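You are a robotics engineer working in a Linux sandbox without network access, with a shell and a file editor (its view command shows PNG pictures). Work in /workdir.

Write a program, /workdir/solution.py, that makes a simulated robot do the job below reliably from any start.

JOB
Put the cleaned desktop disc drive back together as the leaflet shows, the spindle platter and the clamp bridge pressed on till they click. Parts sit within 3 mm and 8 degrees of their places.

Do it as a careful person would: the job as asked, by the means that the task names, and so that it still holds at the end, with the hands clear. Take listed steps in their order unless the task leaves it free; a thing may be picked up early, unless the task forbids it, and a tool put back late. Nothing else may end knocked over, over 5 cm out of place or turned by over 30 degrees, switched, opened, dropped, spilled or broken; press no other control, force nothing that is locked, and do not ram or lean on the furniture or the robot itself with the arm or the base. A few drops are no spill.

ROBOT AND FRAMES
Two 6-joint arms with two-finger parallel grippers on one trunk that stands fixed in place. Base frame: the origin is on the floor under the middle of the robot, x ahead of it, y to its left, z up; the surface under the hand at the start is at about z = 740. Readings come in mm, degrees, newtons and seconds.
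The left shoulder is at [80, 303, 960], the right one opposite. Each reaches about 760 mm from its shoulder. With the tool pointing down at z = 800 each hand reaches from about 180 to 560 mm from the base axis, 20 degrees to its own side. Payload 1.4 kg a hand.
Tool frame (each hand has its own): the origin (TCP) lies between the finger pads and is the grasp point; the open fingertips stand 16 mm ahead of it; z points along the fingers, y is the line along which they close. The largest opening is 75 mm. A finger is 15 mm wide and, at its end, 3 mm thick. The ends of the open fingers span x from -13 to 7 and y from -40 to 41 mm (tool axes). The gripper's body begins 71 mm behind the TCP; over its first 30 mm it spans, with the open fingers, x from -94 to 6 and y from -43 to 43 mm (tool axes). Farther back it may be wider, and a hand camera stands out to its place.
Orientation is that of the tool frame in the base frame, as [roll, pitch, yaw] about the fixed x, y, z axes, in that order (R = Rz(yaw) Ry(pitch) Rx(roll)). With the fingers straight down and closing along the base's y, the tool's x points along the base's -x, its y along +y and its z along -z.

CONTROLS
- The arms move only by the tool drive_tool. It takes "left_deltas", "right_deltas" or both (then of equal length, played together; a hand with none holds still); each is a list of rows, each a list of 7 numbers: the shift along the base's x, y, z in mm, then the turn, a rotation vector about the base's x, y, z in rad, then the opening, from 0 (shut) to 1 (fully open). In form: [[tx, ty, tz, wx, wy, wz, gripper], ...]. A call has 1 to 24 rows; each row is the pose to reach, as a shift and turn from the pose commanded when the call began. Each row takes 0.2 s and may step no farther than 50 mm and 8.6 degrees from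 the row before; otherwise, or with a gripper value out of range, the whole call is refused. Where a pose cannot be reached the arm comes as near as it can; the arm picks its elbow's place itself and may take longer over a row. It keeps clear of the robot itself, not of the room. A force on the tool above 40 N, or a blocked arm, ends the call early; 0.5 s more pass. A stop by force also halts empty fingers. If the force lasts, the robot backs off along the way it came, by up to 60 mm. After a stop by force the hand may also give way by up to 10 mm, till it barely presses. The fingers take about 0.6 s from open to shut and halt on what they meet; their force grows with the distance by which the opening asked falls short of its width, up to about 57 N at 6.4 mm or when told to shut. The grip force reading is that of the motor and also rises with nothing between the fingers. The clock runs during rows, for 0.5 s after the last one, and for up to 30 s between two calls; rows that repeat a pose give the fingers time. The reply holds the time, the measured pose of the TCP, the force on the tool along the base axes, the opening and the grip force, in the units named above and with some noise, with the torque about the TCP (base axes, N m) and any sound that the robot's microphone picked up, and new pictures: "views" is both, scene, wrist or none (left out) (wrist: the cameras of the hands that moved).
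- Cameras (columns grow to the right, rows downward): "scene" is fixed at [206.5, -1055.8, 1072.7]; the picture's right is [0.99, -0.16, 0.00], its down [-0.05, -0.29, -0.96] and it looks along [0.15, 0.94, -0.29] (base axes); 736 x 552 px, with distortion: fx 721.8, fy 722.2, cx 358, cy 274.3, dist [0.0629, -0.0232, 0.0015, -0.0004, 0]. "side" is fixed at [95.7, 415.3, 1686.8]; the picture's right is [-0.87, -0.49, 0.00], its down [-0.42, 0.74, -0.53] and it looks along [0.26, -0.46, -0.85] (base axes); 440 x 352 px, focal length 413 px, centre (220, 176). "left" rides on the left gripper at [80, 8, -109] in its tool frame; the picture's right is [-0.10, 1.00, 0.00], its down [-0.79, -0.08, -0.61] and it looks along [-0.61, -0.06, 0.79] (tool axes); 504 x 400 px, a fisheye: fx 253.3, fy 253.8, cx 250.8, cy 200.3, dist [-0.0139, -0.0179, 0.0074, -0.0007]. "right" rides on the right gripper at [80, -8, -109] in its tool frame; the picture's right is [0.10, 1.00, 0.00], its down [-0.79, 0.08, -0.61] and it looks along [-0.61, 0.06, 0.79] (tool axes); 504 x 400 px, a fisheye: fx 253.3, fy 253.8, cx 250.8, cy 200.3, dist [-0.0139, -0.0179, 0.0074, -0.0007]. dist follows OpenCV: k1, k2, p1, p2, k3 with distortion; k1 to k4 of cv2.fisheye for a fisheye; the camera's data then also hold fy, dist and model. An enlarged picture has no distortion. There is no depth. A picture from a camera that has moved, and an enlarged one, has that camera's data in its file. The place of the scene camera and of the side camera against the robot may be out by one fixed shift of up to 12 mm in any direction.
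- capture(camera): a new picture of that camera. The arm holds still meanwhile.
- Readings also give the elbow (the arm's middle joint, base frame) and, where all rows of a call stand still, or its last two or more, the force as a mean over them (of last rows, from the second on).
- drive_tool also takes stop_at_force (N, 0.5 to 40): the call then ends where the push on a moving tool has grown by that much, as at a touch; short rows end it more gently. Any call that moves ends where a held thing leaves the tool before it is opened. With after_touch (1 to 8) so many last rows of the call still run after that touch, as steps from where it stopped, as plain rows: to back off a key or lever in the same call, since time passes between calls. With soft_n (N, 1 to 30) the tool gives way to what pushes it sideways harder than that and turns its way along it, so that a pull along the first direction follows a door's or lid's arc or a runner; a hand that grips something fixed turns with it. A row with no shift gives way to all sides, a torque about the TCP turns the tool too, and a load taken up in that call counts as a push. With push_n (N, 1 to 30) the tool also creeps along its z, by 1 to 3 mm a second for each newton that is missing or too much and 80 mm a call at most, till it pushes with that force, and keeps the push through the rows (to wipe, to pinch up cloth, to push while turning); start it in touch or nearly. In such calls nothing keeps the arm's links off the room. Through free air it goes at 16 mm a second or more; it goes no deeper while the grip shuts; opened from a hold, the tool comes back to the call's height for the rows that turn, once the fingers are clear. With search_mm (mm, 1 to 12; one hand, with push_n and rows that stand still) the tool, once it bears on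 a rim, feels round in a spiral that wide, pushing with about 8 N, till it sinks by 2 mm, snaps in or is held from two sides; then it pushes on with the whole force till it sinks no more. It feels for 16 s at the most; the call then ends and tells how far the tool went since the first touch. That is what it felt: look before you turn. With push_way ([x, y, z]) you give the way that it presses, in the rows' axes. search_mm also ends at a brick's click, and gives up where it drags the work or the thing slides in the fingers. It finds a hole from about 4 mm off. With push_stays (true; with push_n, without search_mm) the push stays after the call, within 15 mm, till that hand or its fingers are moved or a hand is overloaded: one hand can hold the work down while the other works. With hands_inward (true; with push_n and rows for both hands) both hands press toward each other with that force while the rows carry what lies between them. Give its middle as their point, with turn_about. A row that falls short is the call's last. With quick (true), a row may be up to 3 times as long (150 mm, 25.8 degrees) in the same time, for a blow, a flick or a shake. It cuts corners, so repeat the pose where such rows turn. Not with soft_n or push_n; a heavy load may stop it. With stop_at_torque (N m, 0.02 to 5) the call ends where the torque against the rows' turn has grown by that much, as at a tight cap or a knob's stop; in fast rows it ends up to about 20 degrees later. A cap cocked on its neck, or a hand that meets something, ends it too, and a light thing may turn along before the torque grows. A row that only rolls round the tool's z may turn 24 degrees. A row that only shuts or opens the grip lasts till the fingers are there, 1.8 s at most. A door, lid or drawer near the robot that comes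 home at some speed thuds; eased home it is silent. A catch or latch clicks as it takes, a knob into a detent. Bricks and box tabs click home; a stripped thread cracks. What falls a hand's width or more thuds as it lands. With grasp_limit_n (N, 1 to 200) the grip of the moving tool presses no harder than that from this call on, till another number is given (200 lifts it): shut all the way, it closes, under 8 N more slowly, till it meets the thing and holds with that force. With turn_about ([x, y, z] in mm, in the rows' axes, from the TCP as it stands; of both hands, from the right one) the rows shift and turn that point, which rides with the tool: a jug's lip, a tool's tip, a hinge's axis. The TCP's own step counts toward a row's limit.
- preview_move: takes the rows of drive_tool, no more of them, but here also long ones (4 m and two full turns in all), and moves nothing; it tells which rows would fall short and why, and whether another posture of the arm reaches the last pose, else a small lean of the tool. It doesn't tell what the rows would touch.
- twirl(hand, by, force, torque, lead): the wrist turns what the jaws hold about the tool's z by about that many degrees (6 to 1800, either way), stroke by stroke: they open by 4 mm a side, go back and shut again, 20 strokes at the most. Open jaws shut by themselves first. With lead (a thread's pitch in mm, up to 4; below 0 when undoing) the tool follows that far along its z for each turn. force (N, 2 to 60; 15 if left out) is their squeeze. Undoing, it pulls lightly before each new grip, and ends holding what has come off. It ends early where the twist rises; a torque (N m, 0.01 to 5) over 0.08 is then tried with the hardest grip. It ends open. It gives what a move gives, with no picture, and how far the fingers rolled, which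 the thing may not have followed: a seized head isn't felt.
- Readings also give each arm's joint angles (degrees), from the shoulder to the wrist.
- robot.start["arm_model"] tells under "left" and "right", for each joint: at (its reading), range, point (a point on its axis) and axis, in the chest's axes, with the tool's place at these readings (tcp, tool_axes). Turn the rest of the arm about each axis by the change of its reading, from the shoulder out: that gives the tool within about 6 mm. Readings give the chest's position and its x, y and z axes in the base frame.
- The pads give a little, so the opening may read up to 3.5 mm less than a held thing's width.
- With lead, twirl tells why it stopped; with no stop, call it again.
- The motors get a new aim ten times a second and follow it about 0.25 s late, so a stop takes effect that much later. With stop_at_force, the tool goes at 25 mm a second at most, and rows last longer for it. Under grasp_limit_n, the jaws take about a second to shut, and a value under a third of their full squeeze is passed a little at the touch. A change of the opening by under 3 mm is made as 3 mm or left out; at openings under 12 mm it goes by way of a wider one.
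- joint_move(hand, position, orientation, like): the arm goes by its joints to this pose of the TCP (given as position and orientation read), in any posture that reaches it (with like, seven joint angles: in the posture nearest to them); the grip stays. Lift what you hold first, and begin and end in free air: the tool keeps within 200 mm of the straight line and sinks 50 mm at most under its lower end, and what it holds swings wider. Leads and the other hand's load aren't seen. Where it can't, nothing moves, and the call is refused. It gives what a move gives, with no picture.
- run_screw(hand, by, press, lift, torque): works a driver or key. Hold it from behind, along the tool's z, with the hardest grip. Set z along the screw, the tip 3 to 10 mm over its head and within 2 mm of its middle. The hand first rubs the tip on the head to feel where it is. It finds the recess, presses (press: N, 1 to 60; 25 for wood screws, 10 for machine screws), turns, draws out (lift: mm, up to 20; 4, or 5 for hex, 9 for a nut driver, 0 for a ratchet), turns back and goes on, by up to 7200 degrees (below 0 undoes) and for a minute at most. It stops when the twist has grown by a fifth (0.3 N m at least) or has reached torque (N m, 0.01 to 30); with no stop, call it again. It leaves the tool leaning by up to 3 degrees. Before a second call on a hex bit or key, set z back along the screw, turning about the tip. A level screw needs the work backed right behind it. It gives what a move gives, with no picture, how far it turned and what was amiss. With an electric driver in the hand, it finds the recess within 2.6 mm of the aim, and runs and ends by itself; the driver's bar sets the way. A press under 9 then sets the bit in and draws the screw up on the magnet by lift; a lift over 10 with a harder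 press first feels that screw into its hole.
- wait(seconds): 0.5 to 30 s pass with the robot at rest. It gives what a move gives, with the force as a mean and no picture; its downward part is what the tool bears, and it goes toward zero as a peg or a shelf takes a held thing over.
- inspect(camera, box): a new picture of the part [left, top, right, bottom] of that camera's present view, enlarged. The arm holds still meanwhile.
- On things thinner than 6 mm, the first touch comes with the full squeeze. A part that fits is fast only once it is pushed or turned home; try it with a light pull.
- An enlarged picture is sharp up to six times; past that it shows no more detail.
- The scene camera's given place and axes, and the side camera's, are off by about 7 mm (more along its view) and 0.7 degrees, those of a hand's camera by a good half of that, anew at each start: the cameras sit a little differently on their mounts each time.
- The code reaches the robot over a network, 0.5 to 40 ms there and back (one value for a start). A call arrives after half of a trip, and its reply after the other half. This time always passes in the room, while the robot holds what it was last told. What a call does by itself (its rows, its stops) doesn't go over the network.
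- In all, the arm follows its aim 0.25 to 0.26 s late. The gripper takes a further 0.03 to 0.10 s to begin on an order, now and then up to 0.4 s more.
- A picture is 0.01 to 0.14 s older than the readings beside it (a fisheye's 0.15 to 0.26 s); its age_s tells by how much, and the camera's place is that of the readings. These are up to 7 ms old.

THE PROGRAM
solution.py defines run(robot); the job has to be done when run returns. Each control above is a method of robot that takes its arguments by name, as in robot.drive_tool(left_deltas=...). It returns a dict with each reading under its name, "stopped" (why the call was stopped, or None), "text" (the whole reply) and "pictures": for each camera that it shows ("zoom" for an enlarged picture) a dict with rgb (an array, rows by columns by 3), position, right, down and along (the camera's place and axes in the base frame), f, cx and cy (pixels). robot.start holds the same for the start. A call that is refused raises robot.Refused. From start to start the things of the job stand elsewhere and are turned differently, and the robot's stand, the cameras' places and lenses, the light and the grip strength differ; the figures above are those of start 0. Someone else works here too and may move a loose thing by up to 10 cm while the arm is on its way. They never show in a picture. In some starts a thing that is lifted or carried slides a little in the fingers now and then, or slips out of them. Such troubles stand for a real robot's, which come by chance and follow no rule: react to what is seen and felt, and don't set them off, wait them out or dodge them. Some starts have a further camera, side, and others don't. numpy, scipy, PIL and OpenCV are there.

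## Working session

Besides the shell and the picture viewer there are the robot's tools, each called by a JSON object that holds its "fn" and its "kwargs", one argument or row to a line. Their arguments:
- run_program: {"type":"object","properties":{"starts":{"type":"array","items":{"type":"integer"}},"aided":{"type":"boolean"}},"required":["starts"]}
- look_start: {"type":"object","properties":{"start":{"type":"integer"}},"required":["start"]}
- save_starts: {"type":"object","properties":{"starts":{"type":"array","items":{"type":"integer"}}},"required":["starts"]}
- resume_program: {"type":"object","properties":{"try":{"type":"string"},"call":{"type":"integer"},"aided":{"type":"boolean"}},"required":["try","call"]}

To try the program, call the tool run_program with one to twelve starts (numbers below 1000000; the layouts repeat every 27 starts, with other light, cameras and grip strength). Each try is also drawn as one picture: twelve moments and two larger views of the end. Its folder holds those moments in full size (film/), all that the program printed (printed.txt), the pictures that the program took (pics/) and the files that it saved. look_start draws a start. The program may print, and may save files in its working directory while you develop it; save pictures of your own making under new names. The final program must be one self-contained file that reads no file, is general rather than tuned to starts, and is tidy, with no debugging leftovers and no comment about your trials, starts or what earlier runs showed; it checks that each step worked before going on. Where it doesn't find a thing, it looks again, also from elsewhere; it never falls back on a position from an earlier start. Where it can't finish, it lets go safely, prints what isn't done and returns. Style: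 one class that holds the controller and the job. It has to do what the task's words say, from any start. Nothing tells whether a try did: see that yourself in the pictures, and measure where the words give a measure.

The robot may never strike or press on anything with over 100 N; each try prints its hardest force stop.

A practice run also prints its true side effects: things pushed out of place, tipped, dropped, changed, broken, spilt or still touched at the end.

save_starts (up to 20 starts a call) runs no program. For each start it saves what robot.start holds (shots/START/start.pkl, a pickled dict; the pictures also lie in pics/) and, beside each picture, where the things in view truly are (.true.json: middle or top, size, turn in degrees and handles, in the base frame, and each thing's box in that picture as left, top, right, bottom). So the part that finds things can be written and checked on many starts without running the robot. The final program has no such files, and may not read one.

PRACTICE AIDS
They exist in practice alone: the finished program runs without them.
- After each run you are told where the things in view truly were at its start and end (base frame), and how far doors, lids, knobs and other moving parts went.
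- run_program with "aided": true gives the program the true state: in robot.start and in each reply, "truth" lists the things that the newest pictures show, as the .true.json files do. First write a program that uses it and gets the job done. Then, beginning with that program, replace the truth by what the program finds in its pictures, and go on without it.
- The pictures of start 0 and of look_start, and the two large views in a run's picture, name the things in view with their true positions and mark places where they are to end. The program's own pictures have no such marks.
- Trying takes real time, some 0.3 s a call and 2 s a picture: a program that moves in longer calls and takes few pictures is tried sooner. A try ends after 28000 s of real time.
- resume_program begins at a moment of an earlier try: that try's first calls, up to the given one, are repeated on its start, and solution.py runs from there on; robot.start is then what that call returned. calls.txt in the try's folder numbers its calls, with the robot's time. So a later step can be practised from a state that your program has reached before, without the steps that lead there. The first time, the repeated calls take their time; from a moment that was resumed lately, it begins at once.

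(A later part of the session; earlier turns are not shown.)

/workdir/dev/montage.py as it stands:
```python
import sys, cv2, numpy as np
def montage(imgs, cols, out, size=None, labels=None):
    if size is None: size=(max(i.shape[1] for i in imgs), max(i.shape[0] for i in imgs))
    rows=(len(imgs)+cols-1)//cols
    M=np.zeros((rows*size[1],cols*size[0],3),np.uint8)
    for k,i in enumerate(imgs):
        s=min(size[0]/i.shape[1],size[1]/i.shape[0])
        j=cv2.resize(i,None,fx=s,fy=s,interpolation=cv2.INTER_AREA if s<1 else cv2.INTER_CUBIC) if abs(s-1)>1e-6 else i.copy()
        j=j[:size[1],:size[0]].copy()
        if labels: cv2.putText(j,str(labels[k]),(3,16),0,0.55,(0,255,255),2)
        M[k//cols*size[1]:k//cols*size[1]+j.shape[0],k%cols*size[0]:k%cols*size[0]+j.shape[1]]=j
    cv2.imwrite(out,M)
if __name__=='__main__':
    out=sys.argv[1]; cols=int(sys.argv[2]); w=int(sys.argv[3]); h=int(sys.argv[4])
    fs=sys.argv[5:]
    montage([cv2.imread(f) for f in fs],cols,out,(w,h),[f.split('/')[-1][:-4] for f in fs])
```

```bash
cd /workdir; for s in 64 65 66 71 72 73 74 76 77 78 79 82; do echo "--$s"; awk '/^==/{on=($2=="damper" && /SEAT/); if(on)print substr($0,1,40)} on&&/picked|offset|Setback|seated|SLI/{print substr($0,1,100)}' runs/037_start$s/log.txt; done | head -230
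```

```text
--64
== damper R10 w13 SEAT [1.3] t=240 real 
  picked w 9.1 F 16.2 [ 0.2  0.  -0.3] [ 0.   0.3 -0.4]
  offset [  1.8   1.5  29.6   0.1  -0.2 166.5] [1.9, 1.7, -0.7]
  offset [  0.8   0.2  14.8  -0.3   0.2 166.7] [1.6, 2.3, -0.1]
  offset [  0.    0.1   0.2  -0.5   0.2 166.3] [1.0, 0.1, 3.1]
  seated damper [ -0.1   0.1   0.1   0.4  -0.1 166.3]
== damper R0 w13 SEAT [1.1] t=274 real 6
  picked w 10.1 F 8.3 [0.5 0.  1.3] [0.1 0.1 0. ]
  offset [  -0.7    0.3   24.3    0.1    0.2 -178.9] [-1.2, -0.8, 0.6]
  offset [  -0.    -0.1   13.     0.3   -0.2 -178.9] [-1.7, -0.7, 0.8]
  offset [  0.2   0.    0.1   0.1   0.5 178.6] [-0.3, -0.2, 0.3]
  seated damper [  0.5   0.    0.5   0.1  -0.1 178.7]
== damper R0 w13 SEAT [0.6] t=308 real 7
  picked w 10.4 F 8.1 [0.6 0.7 0.3] [ 0.  -0.1  0. ]
  offset [  1.5  -0.8  22.    0.   -0.2 -24. ] [-1.4, -1.3, 1.2]
  offset [ -0.3  -0.2  13.8   0.   -0.  -24. ] [0.0, -0.6, 1.0]
  offset [  0.    0.   -0.6   0.2  -0.1 -24.1] [0.8, 0.5, 0.6]
  seated damper [ -0.3  -0.2  -0.    0.1  -0.3 -24.1]
== damper R0 w13 SEAT [0.2] t=345 real 7
f238 Setback: the damper is not where it should be.
== damper R10 w13 SEAT [0.7] t=354 real 
  picked w 10.1 F 8.0 [ 0.   0.  -0.5] [ 0.2  0.1 -0.1]
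  offset [ -1.1  -0.1  25.7  -0.   -0.1 155.1] [-0.6, -0.6, 0.6]
  offset [  0.2   0.   13.7   0.    0.2 155. ] [1.4, 0.5, -0.5]
  offset [ -0.4  -0.3  -0.4  -0.2   0.3 155. ] [-0.7, 0.5, 0.9]
  seated damper [  0.1  -0.4   0.    0.2   0.  155. ]
--65
== damper R-10 w13 SEAT [0.6] t=192 real
  picked w 7.8 F 30.0 [ 2.2  0.5 -0.4] [-0.1 -0.4 -0.1]
f118 Setback: the damper has slid in the fingers.
== damper R-10 w13 SEAT [0.8] t=223 real
f122 Setback: the damper is not where it should be.
== damper R0 w13 SEAT [0.9] t=231 real 4
  picked w 9.0 F 17.2 [0.8 0.3 0.1] [-0.1 -0.2  0. ]
  offset [  -0.9    1.3   24.3    0.3    0.  -119.5] [1.4, -0.5, 0.7]
  offset [   0.2    0.    13.9    0.     0.1 -119.2] [0.3, -0.4, 0.4]
  offset [  -0.1   -0.2   -1.    -0.3   -0.  -119.1] [-0.1, 0.2, 1.7]
  seated damper [   0.     0.2   -0.3   -0.2   -0.2 -119.1]
== damper R0 w13 SEAT [0.8] t=263 real 5
  picked w 10.2 F 9.5 [1.7 0.1 1.9] [-0.  -0.3 -0.2]
  offset [   0.8    2.6   25.8   -0.2   -0.3 -119.5] [0.1, -0.8, 0.2]
  offset [  -0.     0.    13.8   -0.    -0.  -119.6] [1.5, 0.3, 1.0]
  offset [   0.3    0.1    0.4   -0.2   -0.1 -119.8] [-1.0, -0.6, 1.0]
  seated damper [   0.2   -0.1    0.1   -0.2   -0.2 -119.9]
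== damper R0 w13 SEAT [0.4] t=319 real 6
  picked w 9.6 F 12.4 [1.3 1.7 0.1] [ 0.1 -0.1  0.3]
  offset [  1.7  -1.1  25.7   0.2  -0.2 -83. ] [-0.5, -0.5, 0.9]
  offset [  0.1  -0.1  14.7  -0.1  -0.1 -83.3] [-3.3, 0.2, 2.2]
  offset [  0.1   0.1  -0.9   0.2   0.  -83.2] [-0.2, 0.1, 2.6]
  seated damper [ -0.2   0.3  -0.1   0.1  -0.  -83.2]
== damper R10 w13 SEAT [0.2] t=377 real 
  picked w 9.3 F 12.6 [ 0.3 -0.1  1.1] [0.  0.5 0.2]
  offset [   2.     1.7   22.     0.9    0.8 -155.1] [0.3, 0.6, 0.4]
  offset [   0.2   -0.1   13.8    0.    -0.2 -154.9] [-0.2, -0.3, 1.1]
  offset [   0.3    0.1    0.3    0.5   -0.1 -155. ] [-1.1, 0.3, 2.0]
  seated damper [   0.4    0.2    0.2   -0.3    0.  -155. ]
--66
== damper R10 w13 SEAT [1.0] t=123 real 
  picked w 9.3 F 13.5 [ 0.5 -0.2  0.2] [ 0.2  0.  -0.1]
  offset [   2.4    1.9   19.4    0.9   -0.2 -167.2] [0.5, -0.1, -0.1]
  offset [   0.6   -0.4   14.7    0.1   -0.1 -167.2] [-0.7, -0.2, 0.3]
  offset [   0.2   -0.    -0.2    0.4   -0.2 -167.2] [-0.4, 0.2, 0.5]
  seated damper [   0.2    0.1   -0.    -0.5    0.2 -167.2]
== damper R-10 w13 SEAT [0.4] t=154 real
  picked w 10.4 F 7.7 [ 0.4 -0.2  0.5] [ 0.2 -0.  -0.2]
  offset [   2.1    0.6   25.     0.1   -0.2 -119.7] [-0.2, -0.2, 0.0]
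  offset [   0.2    0.4   13.5   -0.3   -0.2 -119.4] [-1.7, -0.6, 0.7]
  offset [   0.3   -0.1   -0.1   -0.1    0.3 -119.4] [0.6, -0.3, 0.7]
  seated damper [   0.5   -0.1    0.3   -0.2    0.1 -119.4]
== damper R28 w13 SEAT [1.7] t=187 real 
  picked w 10.4 F 9.0 [1.3 0.  1.6] [-0.   0.1  0. ]
  offset [  0.3   0.9  23.8   0.   -0.1 178.7] [0.2, 0.0, -0.3]
  offset [ -0.3  -0.4  14.3   0.1   0.  179. ] [0.1, -0.5, 0.3]
  offset [  -0.2   -0.1   -0.2   -0.3   -0.1 -178.9] [-0.1, 0.2, 1.5]
  seated damper [   0.4   -0.1    0.1   -0.5   -0.1 -178.9]
== damper R20 w13 SEAT [1.4] t=218 real 
f156 Setback: the damper is not where it should be.
== damper R0 w13 SEAT [0.0] t=247 real 5
  picked w 9.6 F 13.0 [ 0.4  0.  -0.4] [ 0.   0.3 -0.1]
  offset [  0.9   0.9  25.1  -0.4   0.1 166.7] [0.5, -0.3, 0.4]
  offset [  0.5   0.3  14.5  -0.5   0.1 167. ] [0.9, -0.2, 0.4]
  offset [  0.6   0.1   0.4   0.   -0.3 166.9] [0.9, 0.6, 1.7]
  seated damper [  0.6   0.1   0.5   0.2   0.  166.9]
--71
== damper R10 w13 SEAT [1.0] t=137 real 
  picked w 9.2 F 14.7 [ 0.1 -0.2  0.3] [0.1 0.2 0.1]
  offset [ -1.4  -2.   24.8   0.4   0.5 131.6] [-0.6, -1.0, -0.4]
  offset [  0.1   0.2  14.8  -0.    0.2 131.4] [-0.9, 1.0, -0.1]
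  offset [  0.9   0.    0.5  -0.6  -0.1 131.5] [-1.5, 0.2, -0.3]
  seated damper [  0.6   0.    0.3   0.1   0.  131.5]
== damper R-10 w13 SEAT [0.7] t=173 real
  picked w 10.4 F 8.7 [ 0.3  2.  -0.5] [ 0.1 -0.  -0.1]
  offset [  2.   -1.5  21.6  -0.6  -0.3 143. ] [-0.3, 0.2, 1.0]
  offset [ -0.6  -0.2  14.9  -0.    0.2 142.9] [-0.3, 0.0, 1.1]
  offset [ -0.1  -0.5  -1.6   0.3   0.2 142.9] [-1.8, 0.1, 2.2]
  seated damper [  0.1  -0.   -0.3   0.2   0.3 142.9]
== damper R20 w13 SEAT [0.8] t=208 real 
  picked w 10.2 F 8.0 [-0.4 -0.1 -0.5] [-0.   0.2 -0.1]
  offset [ -0.6  -3.5  27.    0.3   0.4 167.2] [-0.6, 0.3, 0.1]
  offset [  0.6  -0.   14.2  -0.    0.3 167. ] [-2.8, 0.7, 0.0]
  offset [  0.4   0.2   0.3  -0.1   0.3 166.9] [-1.0, 0.5, 0.4]
  seated damper [  0.5   0.2   0.1   0.4   0.1 167. ]
== damper R28 w13 SEAT [2.0] t=240 real 
  picked w 9.5 F 12.6 [-1.1 -0.2 -1.4] [0.2 0.2 0.3]
  offset [   2.9    1.4   23.2    0.2   -0.2 -167. ] [-0.4, 0.3, 0.1]
  SLID damper [-1.7  0.1  0.6] [ 0.7 10.  -0.1]
  offset [  -0.7    0.9   18.5   13.9    0.6 -166.6] [-4.0, 0.8, 5.6]
  offset [   0.3   -0.4   24.4    0.7   -0.7 -166.5] [-0.1, 0.0, 0.0]
  SLID damper [-1.8  0.   0.8] [ 0.6 10.5 -0. ]
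  offset [  -0.8   -0.2   18.2   14.5    0.8 -166.4] [-1.7, 1.5, 1.7]
  SLID damper [-2.   0.1  0.1] [0.6 7.7 0.1]
f171 Setback: the damper has slid in the fingers.
== damper R0 w13 SEAT [0.1] t=294 real 5
  picked w 8.7 F 19.1 [ 0.8 -1.  -0.4] [-0.3 -0.2 -0. ]
  offset [  -1.5    1.7   25.9   -0.3   -0.  -143.2] [0.5, 0.4, 0.1]
  offset [  -0.2    0.3   14.7   -0.4    0.  -143.2] [-0.6, 0.5, 0.9]
  offset [  -0.1    0.2    0.3    0.3   -0.3 -143.2] [-0.4, -0.4, -0.6]
  seated damper [  -0.2    0.2    0.4   -0.1   -0.1 -143.2]
--72
== damper R10 w13 SEAT [1.0] t=196 real 
  picked w 8.7 F 18.4 [ 0.9 -0.1  0.6] [ 0.2 -0.2  0. ]
  offset [   3.7    2.5   20.7    0.9   -0.7 -179. ] [-0.2, 0.1, 0.6]
  offset [  0.1   0.1  14.3   0.2   0.2 179. ] [0.8, 0.5, -0.1]
  offset [  0.5  -0.1   0.1  -0.2   0.1 179. ] [-0.9, -0.6, -0.8]
  seated damper [  0.3  -0.1  -0.1   0.3  -0.  179. ]
== damper R-10 w13 SEAT [0.6] t=228 real
  SLID damper [0.8 1.1 4.6] [ 0.8 -0.1  0. ]
  picked w 10.5 F 7.9 [2.1 0.7 5.3] [ 0.9 -0.2  0.1]
f136 Setback: the damper has slid in the fingers.
== damper R0 w13 SEAT [0.9] t=260 real 5
  picked w 9.3 F 14.5 [1.4 0.4 0.7] [ 0.3 -0.  -0. ]
  offset [  1.9   0.9  24.8   0.1  -0.3 166.9] [0.3, 0.7, 0.9]
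  offset [ -0.6  -0.1  14.2   0.2   0.1 167.2] [-1.4, 0.8, 1.7]
  offset [  0.5  -0.5   4.4   0.5  -0.  167.2] [0.3, -0.1, 0.0]
  seated damper [  0.8  -0.3   1.4   0.3  -0.  167.2]
== damper R20 w13 SEAT [0.8] t=288 real 
  SLID damper [-1.3 -0.3 -3.9] [ 0.5  1.8 -0. ]
  picked w 9.6 F 11.3 [-0.6  0.1 -3.6] [ 0.6  1.6 -0. ]
  offset [  1.6   0.1  25.8   0.2   0.  154.9] [1.1, 0.1, 0.0]
  offset [ -0.8   0.2  14.9   0.3   0.1 154.9] [-2.1, -1.2, 0.6]
  offset [ -0.4  -0.1  -0.2   1.1  -0.1 154.8] [-1.9, -1.7, 2.3]
  seated damper [  0.2   0.2   0.1   0.4   0.2 154.8]
== damper R0 w13 SEAT [0.3] t=321 real 6
  picked w 10.2 F 8.5 [ 0.2 -0.1  0.9] [ 0.1 -0.4 -0.4]
  offset [  -0.7   -0.2   25.7    0.1   -0.  -143.5] [0.9, -0.6, -0.3]
  offset [  -0.1   -0.1   13.9   -0.1   -0.  -143.6] [-0.8, 0.2, 0.2]
  offset [   0.2    0.     0.5    0.3    0.  -143.6] [-1.5, -1.2, 0.4]
  seated damper [   0.2    0.1    0.4   -0.3    0.1 -143.6]
--73
== damper L-10 w13 SEAT [1.3] t=217 real
  picked w 10.3 F 7.8 [-0.7 -1.   1. ] [-0.3  0.1 -0.1]
  offset [-0.8 -0.8 24.   0.3  0.2 83.6] [0.0, 0.4, 0.0]
  offset [-0.2 -0.  14.   0.1  0.1 83.6] [-0.3, 0.1, 0.1]
  offset [ 0.4  0.1  0.5  0.4  0.  83.5] [-0.9, 0.9, 0.9]
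  seated damper [ 0.3  0.3  0.4  0.1 -0.2 83.5]
== damper L10 w13 SEAT [1.0] t=262 real 
  picked w 10.3 F 8.4 [-0.2 -0.1 -0.2] [0.  0.2 0. ]
  offset [-2.1  2.2 20.2  0.1  0.7 12.4] [-1.0, -0.2, 0.0]
  offset [ 0.1  0.4 14.2  0.   0.2 12. ] [-3.8, 1.2, 0.6]
  offset [ 0.9 -0.1 -0.1 -0.2 -0.1 11.7] [1.1, -1.4, 0.8]
  seated damper [ 0.4 -0.1 -0.3 -0.  -0.3 11.7]
== damper L0 w13 SEAT [0.2] t=294 real 5
  picked w 10.1 F 9.0 [-0.9 -1.2 -0.7] [-0.2  0.  -0.1]
  offset [ -1.9   0.1  25.3   0.1   0.  131.1] [0.9, -0.1, -0.4]
  offset [ -0.7   0.7  15.2   0.2   0.4 131.2] [-0.9, 1.1, 0.0]
  offset [  0.2   0.2  -0.1  -0.1   0.  131.4] [0.7, 0.3, 3.7]
  seated damper [ -0.    0.2   0.3  -0.1  -0.  131.4]
== damper R0 w13 SEAT [0.2] t=363 real 6
  picked w 9.3 F 14.3 [-0.3 -0.1  1.1] [ 0.2  0.1 -0.1]
  offset [  1.1  -0.2  27.5  -0.1   0.3 143.2] [0.5, 0.1, -0.6]
  offset [ -0.3  -0.   14.1  -0.1  -0.3 143.2] [-3.1, -1.4, 0.5]
  offset [  0.4   0.3   0.5  -0.2   0.1 143.2] [-0.6, -1.2, 1.1]
  seated damper [  0.4   0.4   0.6   0.3   0.1 143.2]
--74
== damper R10 w13 SEAT [1.1] t=155 real 
  picked w 8.7 F 19.2 [0.7 0.4 1.7] [-0.2 -0.1  0. ]
f103 Setback: the damper has slid in the fingers.
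== damper R10 w13 SEAT [1.1] t=185 real 
  picked w 8.7 F 19.7 [ 0.3 -0.2  0.8] [0.  0.1 0. ]
  offset [   0.8    2.    24.2   -0.4    0.4 -167.6] [-0.5, 0.2, -0.2]
  offset [   0.2    0.1   14.2    0.    -0.1 -167.1] [-0.8, -1.0, -0.2]
  offset [   0.1    0.1   -0.4   -0.6   -0.2 -167.2] [1.7, 1.5, 1.8]
  seated damper [   0.4   -0.    -0.    -0.4    0.3 -167.2]
== damper R-10 w13 SEAT [0.7] t=218 real
  picked w 10.1 F 9.2 [-0.5  0.2 -0.8] [-0.1  0.  -0.1]
  offset [   2.2    0.8   24.4    0.1   -0.1 -107.5] [-0.5, 1.0, 0.0]
  offset [  -0.1    0.2   14.4    0.2   -0.2 -107.5] [-0.1, 0.8, 0.7]
  offset [  -0.1    0.4    1.2    0.3   -0.1 -107.6] [1.6, 3.1, 1.3]
  seated damper [  -0.1    0.2    0.8    0.     0.1 -107.6]
== damper R20 w13 SEAT [1.2] t=256 real 
  picked w 9.5 F 14.6 [ 0.  -0.4 -0.4] [-0.3 -0.6  0.2]
  offset [   0.2    0.3   25.5   -0.3   -0.  -107.4] [0.3, -0.1, 0.5]
  offset [  -0.6   -0.1   14.7   -0.2   -0.  -107.2] [0.2, 0.0, 0.1]
  offset [   0.5    0.4    0.2   -0.4    0.4 -107.4] [1.0, 0.2, 1.7]
  seated damper [   0.4    0.3    0.2   -0.3    0.2 -107.4]
== damper L0 w13 SEAT [0.1] t=325 real 6
  picked w 9.2 F 13.8 [-2.7  1.  -1.4] [ 0.  -0.  -0.1]
  offset [  1.3  -1.1  25.2  -0.5  -0.8 167.2] [0.2, -0.3, -0.1]
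  offset [  1.3  -1.   17.1  -0.5   0.2 166.9] [-1.7, 0.9, 2.8]
  offset [ -1.9   1.6  24.4   0.4  -0.3 167. ] [-0.3, 0.6, -0.3]
  offset [  1.2  -0.9  16.6  -0.5   0.  166.9] [0.2, -0.2, 3.9]
  offset [ -1.7  -2.5  23.2   0.7   0.2 167.2] [-0.7, 0.9, 0.7]
  offset [  1.2  -0.9  16.4  -0.2  -0.6 166.7] [-1.2, 1.3, 2.1]
  offset [ -2.7  -1.8  23.9   0.4   0.3 167. ] [-1.2, -0.2, 0.4]
  offset [ -1.8  -0.1  20.   -0.2  -0.1 167. ] [0.1, 1.0, 5.7]
  offset [  1.7  -0.5  21.1  -0.2   0.2 167.1] [0.5, 0.2, 0.4]
  offset [  1.    1.6  19.8   0.1  -0.2 167. ] [-1.2, 1.6, 6.0]
  offset [  0.5   0.3  21.9  -0.1   0.4 167. ] [0.7, 1.0, -0.1]
  offset [ -0.    1.5  19.5  -0.3   0.1 167. ] [-0.6, 0.6, 6.2]
  offset [ -1.4  -1.9  19.8   0.3   0.  167.2] [0.1, -0.7, 1.4]
  offset [ -1.4  -2.4  19.5  -0.1  -0.2 167. ] [0.8, -0.1, 7.5]
  offset [  0.5  -2.2  20.8   0.5   0.  167. ] [0.0, -1.3, 1.0]
  offset [  1.4  -0.8  15.8   0.1  -0.3 167. ] [0.3, 0.3, 2.1]
f225 Setback: the damper does not go in.
--76
== damper L-10 w13 SEAT [2.2] t=133 real
  picked w 10.9 F 12.2 [-0.9 -0.8  0.1] [-0.5 -1.  -0.3]
  SLID damper [ 1.5  1.2 -0.8] [ 4.6 -7.9 -0.2]
  SLID damper [-0.3 -1.7  0.8] [-11.2  -0.5   0.5]
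  offset [ -2.5  -1.3  23.2  -8.9   9.2 -95.3] [-1.9, 0.2, 0.0]
  offset [ -2.2   0.8  14.7  -3.7   0.7 -96.9] [-1.1, -1.1, -0.4]
  SLID damper [ 0.  -0.9  2.6] [5.6 3.1 0.4]
  offset [ -2.7   1.8  16.5   7.4  -1.2 -97.2] [-0.8, -0.4, 2.3]
  offset [  1.8   0.   25.1   1.1  -0.2 -95.6] [-0.5, -0.8, 0.3]
  offset [ -0.    0.3  14.9   0.9  -0.1 -95.7] [-0.3, 0.4, 0.2]
  offset [  0.2  -0.1   1.8   0.7   0.2 -95.9] [1.6, -0.9, 0.8]
  seated damper [  0.    0.3   0.6   0.1  -0.1 -95.8]
== damper L0 w13 SEAT [1.1] t=194 real 4
  picked w 10.2 F 8.9 [ 0.1 -1.4  1.7] [ 0.2 -0.2 -0.2]
```

```bash
cd /workdir; grep -B9 -A12 "^f103 Setback" runs/037_start74/log.txt | cut -c1-140; echo; grep -B9 -A22 "^f118 Setback" runs/037_start65/log.txt | cut -c1-140; echo;  grep -B9 -A8 "^f136 Setback" runs/037_start72/log.txt | cut -c1-140; cat dev/m.sh
```

```text
== damper R10 w13 SEAT [1.1] t=155 real 356 call 162
   f098 r damper m=0.95 n=155 s=0.8 [1.4 0.4 0.9] [0.  0.4 0. ]
   f099 r damper m=0.93 n=196 s=0.9 [-0.4 -0.1 -0.6] [-0.1  0.3  0. ]
  shut w 8.7 F 19.4
   f100 r damper m=0.78 n=158 s=1.0 [-1.1  0.2  1.2] [-0.1  2.3  1.2]
  picked w 8.7 F 19.2 [0.7 0.4 1.7] [-0.2 -0.1  0. ]
   f101 r chassis m=0.85 n=468 s=1.0 [-0.4 -0.7  0.4] [-0.4  0.1  0. ]
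   f102 r board m=0.99 n=294 s=1.7 [-0.1 -0.3  1.1] [-0.1 -1.1 -0.1]
   f103 r damper m=0.80 n=163 s=0.6 [-0.9 -0.6  0.9] [-0.1  1.6  0.5]
f103 Setback: the damper has slid in the fingers.
== damper R10 w13 >(452,-110,0) [3.0] t=174 real 385 call 175
   f104 r damper m=0.81 n=158 s=0.7 [-0.6 -0.3  0.5] [0.4 2.  0.2]
  bear 1 [-0.3, -0.4, 0.8] [-0.3  0.5  0.1]
   f105 r damper m=0.98 n=181 s=0.6 [-0.3  0.2 -0.3] [ 0.1  0.2 -0. ]
== damper R10 w13 SEAT [1.1] t=185 real 403 call 183
   f106 r damper m=0.97 n=179 s=0.7 [-0.1 -1.3 -0. ] [-0.2  0.1 -0. ]
   f107 r damper m=0.97 n=196 s=1.2 [-0.6 -0.6 -0.3] [-0.1  0.2 -0. ]
  shut w 8.7 F 19.5
   f108 r damper m=0.81 n=164 s=1.7 [-0.5 -0.3  2.4] [ 1.8 -0.2  0.8]
  picked w 8.7 F 19.7 [ 0.3 -0.2  0.8] [0.  0.1 0. ]
   f109 r chassis m=0.84 n=460 s=1.1 [-0.3 -0.5  0.8] [-0.4  0.2 -0. ]
   f110 r board m=0.99 n=290 s=1.2 [-0.1 -0.3  1.4] [-0.2 -0.5 -0.1]

== damper R-10 w13 SEAT [0.6] t=192 real 417 call 192
   f113 r damper m=0.95 n=177 s=1.2 [-2.4  0.3  0.4] [0.1 0.4 0. ]
   f114 r damper m=0.93 n=196 s=0.8 [-0.3 -0.5  0.3] [0.  0.3 0. ]
  shut w 7.8 F 30.2
   f115 r damper m=0.84 n=128 s=1.3 [-1.4  0.3  4.9] [-0.2  0.5 -0.4]
  picked w 7.8 F 30.0 [ 2.2  0.5 -0.4] [-0.1 -0.4 -0.1]
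   f116 r chassis m=0.85 n=780 s=0.6 [-0.8  0.9 -0.4] [ 0.1  0.1 -0. ]
   f117 r board m=0.86 n=63 s=1.1 [-0.9  0.7 -0.8] [ 0.   0.5 -0.5]
   f118 r damper m=0.92 n=128 s=0.7 [-2.1 -0.6  4.8] [-0.2  0.3 -0.3]
f118 Setback: the damper has slid in the fingers.
== damper R-10 w13 >(380,-352,0) [3.3] t=210 real 445 call 204
   f119 r damper m=0.93 n=129 s=0.6 [-1.9 -0.5  4.4] [-0.1  0.3 -0.3]
  bear 1 [-0.4, 0.3, 0.7] [-0.  -0.9  0. ]
   f120 r damper m=0.92 n=181 s=1.1 [-2.3 -0.3  0.4] [-0.1  0.4  0. ]
== damper R-10 w13 SEAT [0.8] t=223 real 461 call 212
   f121 r damper m=0.01 n=143 s=5.2 [ 5.4 -7.9  1.3] [-0.2 -0.  -0.1] REJECT
   f122 r damper m=0.00 n=137 s=4.9 [-2.7  9.2 -0.5] [0.4 0.1 0.1] REJECT
f122 Setback: the damper is not where it should be.
   f123 r damper spot NEW m=0.98 n=105 at [419.2 -94.4 740.4]
   f124 r damper spot s=1.2 m=0.94 n=31 at [ 379.7 -350.9  737.7]
   f125 r damper spot s=1.6 m=0.95 n=31 at [ 379.  -352.7  739.5]
== damper R0 w13 SEAT [0.9] t=231 real 476 call 221
   f126 r damper m=0.96 n=174 s=0.5 [-0.2  0.3  0.5] [0.  0.2 0. ]
   f127 r damper m=0.96 n=191 s=0.6 [-0.   0.   0.1] [-0.   0.4  0. ]
  shut w 9.0 F 17.0
   f128 r damper m=0.81 n=165 s=1.1 [-1.1  0.3  2.3] [1.6 0.7 1.6]
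  picked w 9.0 F 17.2 [0.8 0.3 0.1] [-0.1 -0.2  0. ]
   f129 r chassis m=0.89 n=492 s=1.1 [-1.1  1.2 -0. ] [ 0.3  0.1 -0.1]
   f130 r board m=0.97 n=199 s=1.2 [-1.3  1.1  0.2] [0.4 0.3 0. ]
   f131 r damper m=0.81 n=160 s=0.8 [-0.9 -0.2  1.5] [2.1 0.5 1.4]
   f132 r damper m=0.79 n=161 s=0.7 [-0.8 -0.6  1.6] [-0.1 -0.4  1.2]
   f133 r chassis m=0.88 n=446 s=2.1 [ 1.4  0.1 -0.4] [0.2 0.1 0.2]

   f131 r damper m=0.94 n=192 s=1.7 [-2.8 -0.8  1.3] [-0.4  0.5  0. ]
   f132 r damper m=0.93 n=209 s=1.2 [-0.5 -0.9  0.6] [-0.1  0.2 -0. ]
  shut w 10.5 F 8.0
   f133 r damper m=0.90 n=189 s=3.5 [0.1 0.9 6.1] [1.7 0.1 0.4]
  SLID damper [0.8 1.1 4.6] [ 0.8 -0.1  0. ]
  picked w 10.5 F 7.9 [2.1 0.7 5.3] [ 0.9 -0.2  0.1]
   f134 r chassis m=0.93 n=603 s=1.5 [ 1.8  1.8 -0.2] [-0.1 -0.1 -0.1]
   f135 r board m=0.98 n=43 s=1.8 [ 1.8  1.8 -0.4] [0.1 0.4 0.4]
   f136 r damper m=0.90 n=188 s=0.4 [-0.6 -0.1  1.6] [1.1 0.2 0. ]
f136 Setback: the damper has slid in the fingers.
== damper R-10 w13 >(452,-264,0) [3.1] t=246 real 517 call 248
   f137 r damper m=0.88 n=191 s=0.3 [-0.5 -0.1  1.2] [ 0.6  0.1 -0.1]
  bear 1 [-0.4, -0.1, 0.7] [-0.2  1.   0.2]
   f138 r damper m=0.93 n=189 s=0.6 [-0.  -0.7  0.8] [-0.2  0.2 -0. ]
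== damper R0 w13 SEAT [0.9] t=260 real 537 call 256
   f139 r damper m=0.95 n=186 s=0.7 [ 0.5  1.1 -0.1] [ 0.1 -0.   0. ]
   f140 r damper m=0.96 n=203 s=0.8 [-0.1  0.4 -0.5] [-0.1 -0.  -0. ]
  shut w 9.3 F 13.7
#!/bin/bash
# m.sh run cols size n1 n2 ...
d=$(ls -d /workdir/runs/$1_start* 2>/dev/null | head -1); [ -d /workdir/runs/$1 ] && d=/workdir/runs/$1; c=$2; s=$3; shift 3; fs=""
for n in "$@"; do fs="$fs $(ls $d/f$(printf %03d $n)_*.jpg)"; done
python3 /workdir/dev/montage.py /workdir/view/a.png $c $s $s $fs
```

```bash
cd /workdir; cat dev/sub.py; cat src/c_fit.py | sed -n 1,200p
```

```text
def _p(p): return '/workdir/'+(p if '/' in p else 'src/'+p+'.py')
def sub(p,a,b,n=1):
    p=_p(p); s=open(p).read(); assert a in s,(p,a); open(p,'w').write(s.replace(a,b,n))
def cut(p,a,b,new):
    p=_p(p); s=open(p).read(); i=s.index(a); k=s.index(b,i) if b else len(s); open(p,'w').write(s[:i]+new+s[k:])


# ---------------------------------------------------------------- fitting models to pictures

DARK_LEVEL = 12
COLOUR_METRIC = 2.5 * np.eye(3) - 2.0 / 3


def view_of(picture):
    """An enlarged picture, which has no distortion, made ready for fitting."""
    image = picture['rgb'].astype(np.float32)
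    return Record(image=image, smooth=cv2.GaussianBlur(image, (0, 0), 0.7), f=picture['f'],
                  centre=np.array([picture['cx'], picture['cy']]) - 0.5,
                  size=np.array(image.shape[1::-1]), slopes={})


def project(view, points):
    return view.f * points[..., :2] / np.maximum(points[..., 2:], 1) + view.centre


def rays_through(view, pixels):
    return unit(np.c_[(pixels - view.centre) / view.f, np.ones(len(pixels))])


def pixel_normals(view, place, points, tangents):
    pixels = project(view, apply(place, points))
    along = unit(project(view, apply(place, points + 0.1 * tangents)) - pixels)
    return pixels, np.c_[-along[:, 1], along[:, 0]]


def expected_edges(view, body, place, others, blur=1.0, gap=7.0, margin=0):
    """The edges of a model that should show, with the colour step across each."""
    scale = np.linalg.norm(apply(place, body.centre)) / view.f
    points, tangents = outline(body, inverse(place)[:3, 3], gap * scale)
    pixels, normals = pixel_normals(view, place, points, tangents)
    seen = apply(place, points)
    index = np.flatnonzero(np.all((pixels > 3 - margin) & (pixels < view.size - 4 + margin), 1) & (seen[:, 2] > 20))
    pixels, normals, depth = pixels[index], normals[index], np.linalg.norm(seen[index], axis=1)
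    sides = np.vstack([pixels + blur * normals, pixels - blur * normals, pixels])
    distance, colour, owner = cast([(body, place)] + others, rays_through(view, sides))
    distance, owner, colour = distance.reshape(3, -1) - depth, owner.reshape(3, -1), colour.reshape(3, -1, 3)
    step = colour[0] - colour[1]
    slack = (0.25 + 3.5 * blur * depth / view.f) * np.where(owner[:2] == 0, 6, 2)
    shown = (distance[2] > -0.15) & (distance[:2] > -slack).all(0)
    contrast = np.linalg.norm(step @ COLOUR_METRIC, axis=1)
    keep = np.flatnonzero(shown & (contrast > 0.03))
    return Record(index=index[keep], points=points[index[keep]], tangents=tangents[index[keep]],
                  pixels=pixels[keep], normals=normals[keep], step=step[keep],
                  weight=np.clip(contrast[keep] / 0.5, 0.2, 1), spacing=gap * scale, grain=body.grain / scale)


def slopes_at(view, level):
    """Slopes of the log colour in a picture shrunk level times, padded with zeros."""
    if level not in view.slopes:
        small = cv2.resize(view.image, None, fx=1 / level, fy=1 / level, interpolation=cv2.INTER_AREA)
        small = np.log(cv2.GaussianBlur(small, (0, 0), 0.9) + DARK_LEVEL) @ COLOUR_METRIC.astype(np.float32)
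        dy, dx = np.gradient(small, axis=(0, 1))
        view.slopes[level] = np.pad(np.concatenate([dx, dy], 2), ((1, 1), (1, 1), (0, 0)))
    return view.slopes[level]


def best_shift(view, edges, pixels, reach, level):
    """Score and shift at which edges expected at these pixels agree best with the picture."""
    slopes = slopes_at(view, level)
    wanted = unit(edges.step @ COLOUR_METRIC)
    wanted = np.c_[wanted * edges.normals[:, :1], wanted * edges.normals[:, 1:]].astype(np.float32)
    steps = np.arange(-int(reach / level) - 1, int(reach / level) + 2)
    cells = np.rint((pixels + 0.5) / level + 0.5).astype(int)
    columns = np.clip(cells[:, 0, None] + steps, 0, slopes.shape[1] - 1)
    rows = np.clip(cells[:, 1, None] + steps, 0, slopes.shape[0] - 1)
    patches = slopes.reshape(-1, 6).take(rows[:, :, None] * slopes.shape[1] + columns[:, None, :], axis=0)
    agree = (patches.reshape(len(cells), -1, 6) @ wanted[:, :, None])[..., 0]
    score = edges.weight @ np.clip(agree / 0.1, -0.5, 1) / (edges.weight.sum() + 3)
    row, column = divmod(int(score.argmax()), len(steps))
    return score.max(), level * np.array([steps[column], steps[row]], float)


def edge_candidates(view, edges, pixels, normals, reach):
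    """Offsets and merits of the edges that the picture shows along each normal."""
    offsets = np.arange(-reach - 2.0, reach + 2.1, 0.5)
    along = np.c_[normals[:, 1], -normals[:, 0]]
    profile = 0
    asides = np.linspace(-1, 1, 7 if edges.grain else 3) * max(1.2, 0.43 * edges.grain)
    for aside in asides:
        grid = ((pixels + aside * along)[:, None] + offsets[:, None] * normals[:, None]).astype(np.float32)
        profile = profile + cv2.remap(view.smooth, grid, None, cv2.INTER_CUBIC, borderMode=cv2.BORDER_REPLICATE)
    profile /= len(asides)
    strength = np.linalg.norm(profile[:, 2:] - profile[:, :-2], axis=2)
    before, middle, after = strength[:, 2:-4], strength[:, 3:-3], strength[:, 4:-2]
    step = (np.log(np.maximum(profile[:, 7:-1], 0) + DARK_LEVEL)
            - np.log(np.maximum(profile[:, 1:-7], 0) + DARK_LEVEL)) @ COLOUR_METRIC
    size = np.linalg.norm(step, axis=2)
    likeness = (unit(step) * unit(edges.step @ COLOUR_METRIC)[:, None]).sum(2)
    trust = edges.weight[:, None] ** 2
    merit = size ** 2 / (size ** 2 + 0.12 ** 2) * (trust * np.clip(0.45 + 0.7 * likeness, 0, 1) + (1 - trust) * 0.8)
    merit *= (middle >= before) & (middle > after) & (middle > 1.5)
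    vertex = 0.25 * (before - after) / np.minimum(before - 2 * middle + after, -1e-6)
    return offsets[4:-4] + np.clip(vertex, -0.5, 0.5), merit


def pixel_jacobian(view, place, points, normals):
    """How far a small step of the pose moves each point along its picture normal."""
    seen = apply(place, points)
    pull = np.c_[normals, -(normals * seen[:, :2]).sum(1) / seen[:, 2]] * (view.f / seen[:, 2:])
    pull = pull @ place[:3, :3]
    return np.c_[pull, np.cross(points, pull)]


def refine(view, body, place, prior, covariance, others, reach):
    """Pull a pose onto the picture's edges; gives the pose, its information and the match."""
    stiffness = np.linalg.inv(covariance)
    for reach in [r for r in (reach, reach / 2) if r > 3.5] + [3, 2]:
        edges = expected_edges(view, body, place, others, blur=max(1.0, reach / 5))
        if len(edges.points) < 8:
            return None
        pixels, normals = edges.pixels, edges.normals
        offsets, merit = edge_candidates(view, edges, pixels, normals, reach)
        rows = np.arange(len(pixels))
        scale = view.f / np.linalg.norm(apply(place, body.centre))
        share = edges.weight * min(1.0, 60 / edges.weight.sum())
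        for width in reach * np.array([0.6, 0.45, 0.35, 0.3]):
            moved = ((project(view, apply(place, edges.points)) - pixels) * normals).sum(1)
            miss = offsets - moved[:, None]
            belief = merit * np.exp(-0.5 * (miss / width) ** 2)
            chosen = belief.argmax(1)
            miss, belief = miss[rows, chosen], belief[rows, chosen]
            weight = share * belief / (belief + 0.25) / (0.3 ** 2 + (0.07 * scale) ** 2 + (0.4 * width) ** 2)
            jacobian = pixel_jacobian(view, place, edges.points, normals)
            information = jacobian.T @ (jacobian * weight[:, None])
            pull = jacobian.T @ (weight * miss)
            step = np.linalg.solve(information + stiffness, pull + stiffness @ step_between(place, prior))
            place = nudged(place, step)
    found = merit[rows, chosen] * np.exp(-0.5 * (miss / (0.9 + 0.08 * scale)) ** 2)
    middle = edges.points.mean(0)
    sight = np.r_[middle - inverse(place)[:3, 3], 0, 0, 0]
    vague = body.vagueness + 0.25 / scale
    scatter = np.cov(edges.points.T)
    turns = vague ** 2 * np.linalg.inv((np.trace(scatter) + 0.1) * np.eye(3) - scatter) * 2 / 3
    bias = adjoint(pose(middle)) @ (spread(0.1, 0.15) + block_diag(np.zeros((3, 3)), turns)) @ adjoint(pose(middle)).T
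    bias += np.outer(sight, sight) * vague ** 2 / np.trace(scatter)
    return Record(place=place, bias=bias, information=information, pull=pull - information @ step, edges=edges,
                  match=edges.weight @ np.minimum(found / 0.6, 1) / edges.weight.sum(),
                  support=edges.weight.sum(), miss=miss, weight=weight, normals=normals)


def rough_fits(view, body, prior, covariance, others):
    """Scored poses from a coarse search over the ways in which the prior may be wrong."""
    points = outline(body, inverse(prior)[:3, 3], body.radius / 10)[0]
    seen = apply(prior, points)
    points = points[(np.abs(project(view, seen) / view.size - 0.5) < 0.6).all(1) & (seen[:, 2] > 30)]
    if len(points) < 4:
        return []
    values, vectors = np.linalg.eigh(covariance)
    root = vectors * np.sqrt(np.maximum(values, 0))
    motion = np.stack([pixel_jacobian(view, prior, points, np.tile(axis, (len(points), 1))) @ root
                       for axis in np.eye(2)], 1)
    slide = motion.mean(0)
    _, warps, ways = np.linalg.svd((motion - slide).reshape(-1, 6) / np.sqrt(len(points)), full_matrices=False)
    reach = 3 * np.linalg.norm(slide, 2)
    size = np.linalg.norm(project(view, apply(prior, points)).std(0))
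    if reach < 4 and warps[0] < 1.5:
        return [Record(score=0, start=prior, reach=4)]
    for level in range(1, 9):
        counts = np.minimum(np.rint(0.8 * warps[:3] / level), 3).astype(int)
        if (reach < 13 * level and np.prod(2 * counts + 1) <= 9) or size < 9 * (level + 1):
            break
    reach = min(reach, 24 * level)
    edges = expected_edges(view, body, prior, others, 1.2 * level, max(5.0, size / 6), reach / 2)
    if len(edges.points) < 8:
        return []
    starts = []
    for guess in itertools.product(*(range(-n, n + 1) for n in counts)):
        guess = np.array(guess) * 2.5 * level / warps[:3]
        if guess @ guess < 9:
            place = nudged(prior, root @ (guess @ ways[:3]))
            pixels = project(view, apply(place, edges.points))
            middle = (pixels - edges.pixels).mean(0)
            score, shift = best_shift(view, edges, pixels - middle, reach, level)
            start = shifted(place, np.r_[shift - middle, 0] * apply(place, edges.points)[:, 2].mean() / view.f)
            starts.append(Record(score=score - 0.004 * guess @ guess, start=start,
                                 reach=np.clip(2.5 * level + 1, 4, 14)))
    return sorted(starts, key=lambda start: -start.score)[:2]


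def best_of(fits):
    return max(filter(None, fits), key=lambda each: each.match, default=None)


def fit(view, body, prior, covariance, others=()):
    """Find a model near a prior pose in the camera's frame; after a poor match, search again more finely."""
    def fits_from(place, share):
        starts = rough_fits(view, body, place, share * covariance, others)
        return [refine(view, body, start.start, prior, covariance, others, start.reach)
                for start in starts if start.score >= starts[0].score - 0.07]

    others = list(others)
    best = best_of(fits_from(prior, 1))
    if best and 0.3 < best.match < 0.72:
        best = best_of([best, *fits_from(prior, 0.1), *fits_from(best.place, 0.1)])
    return best
```

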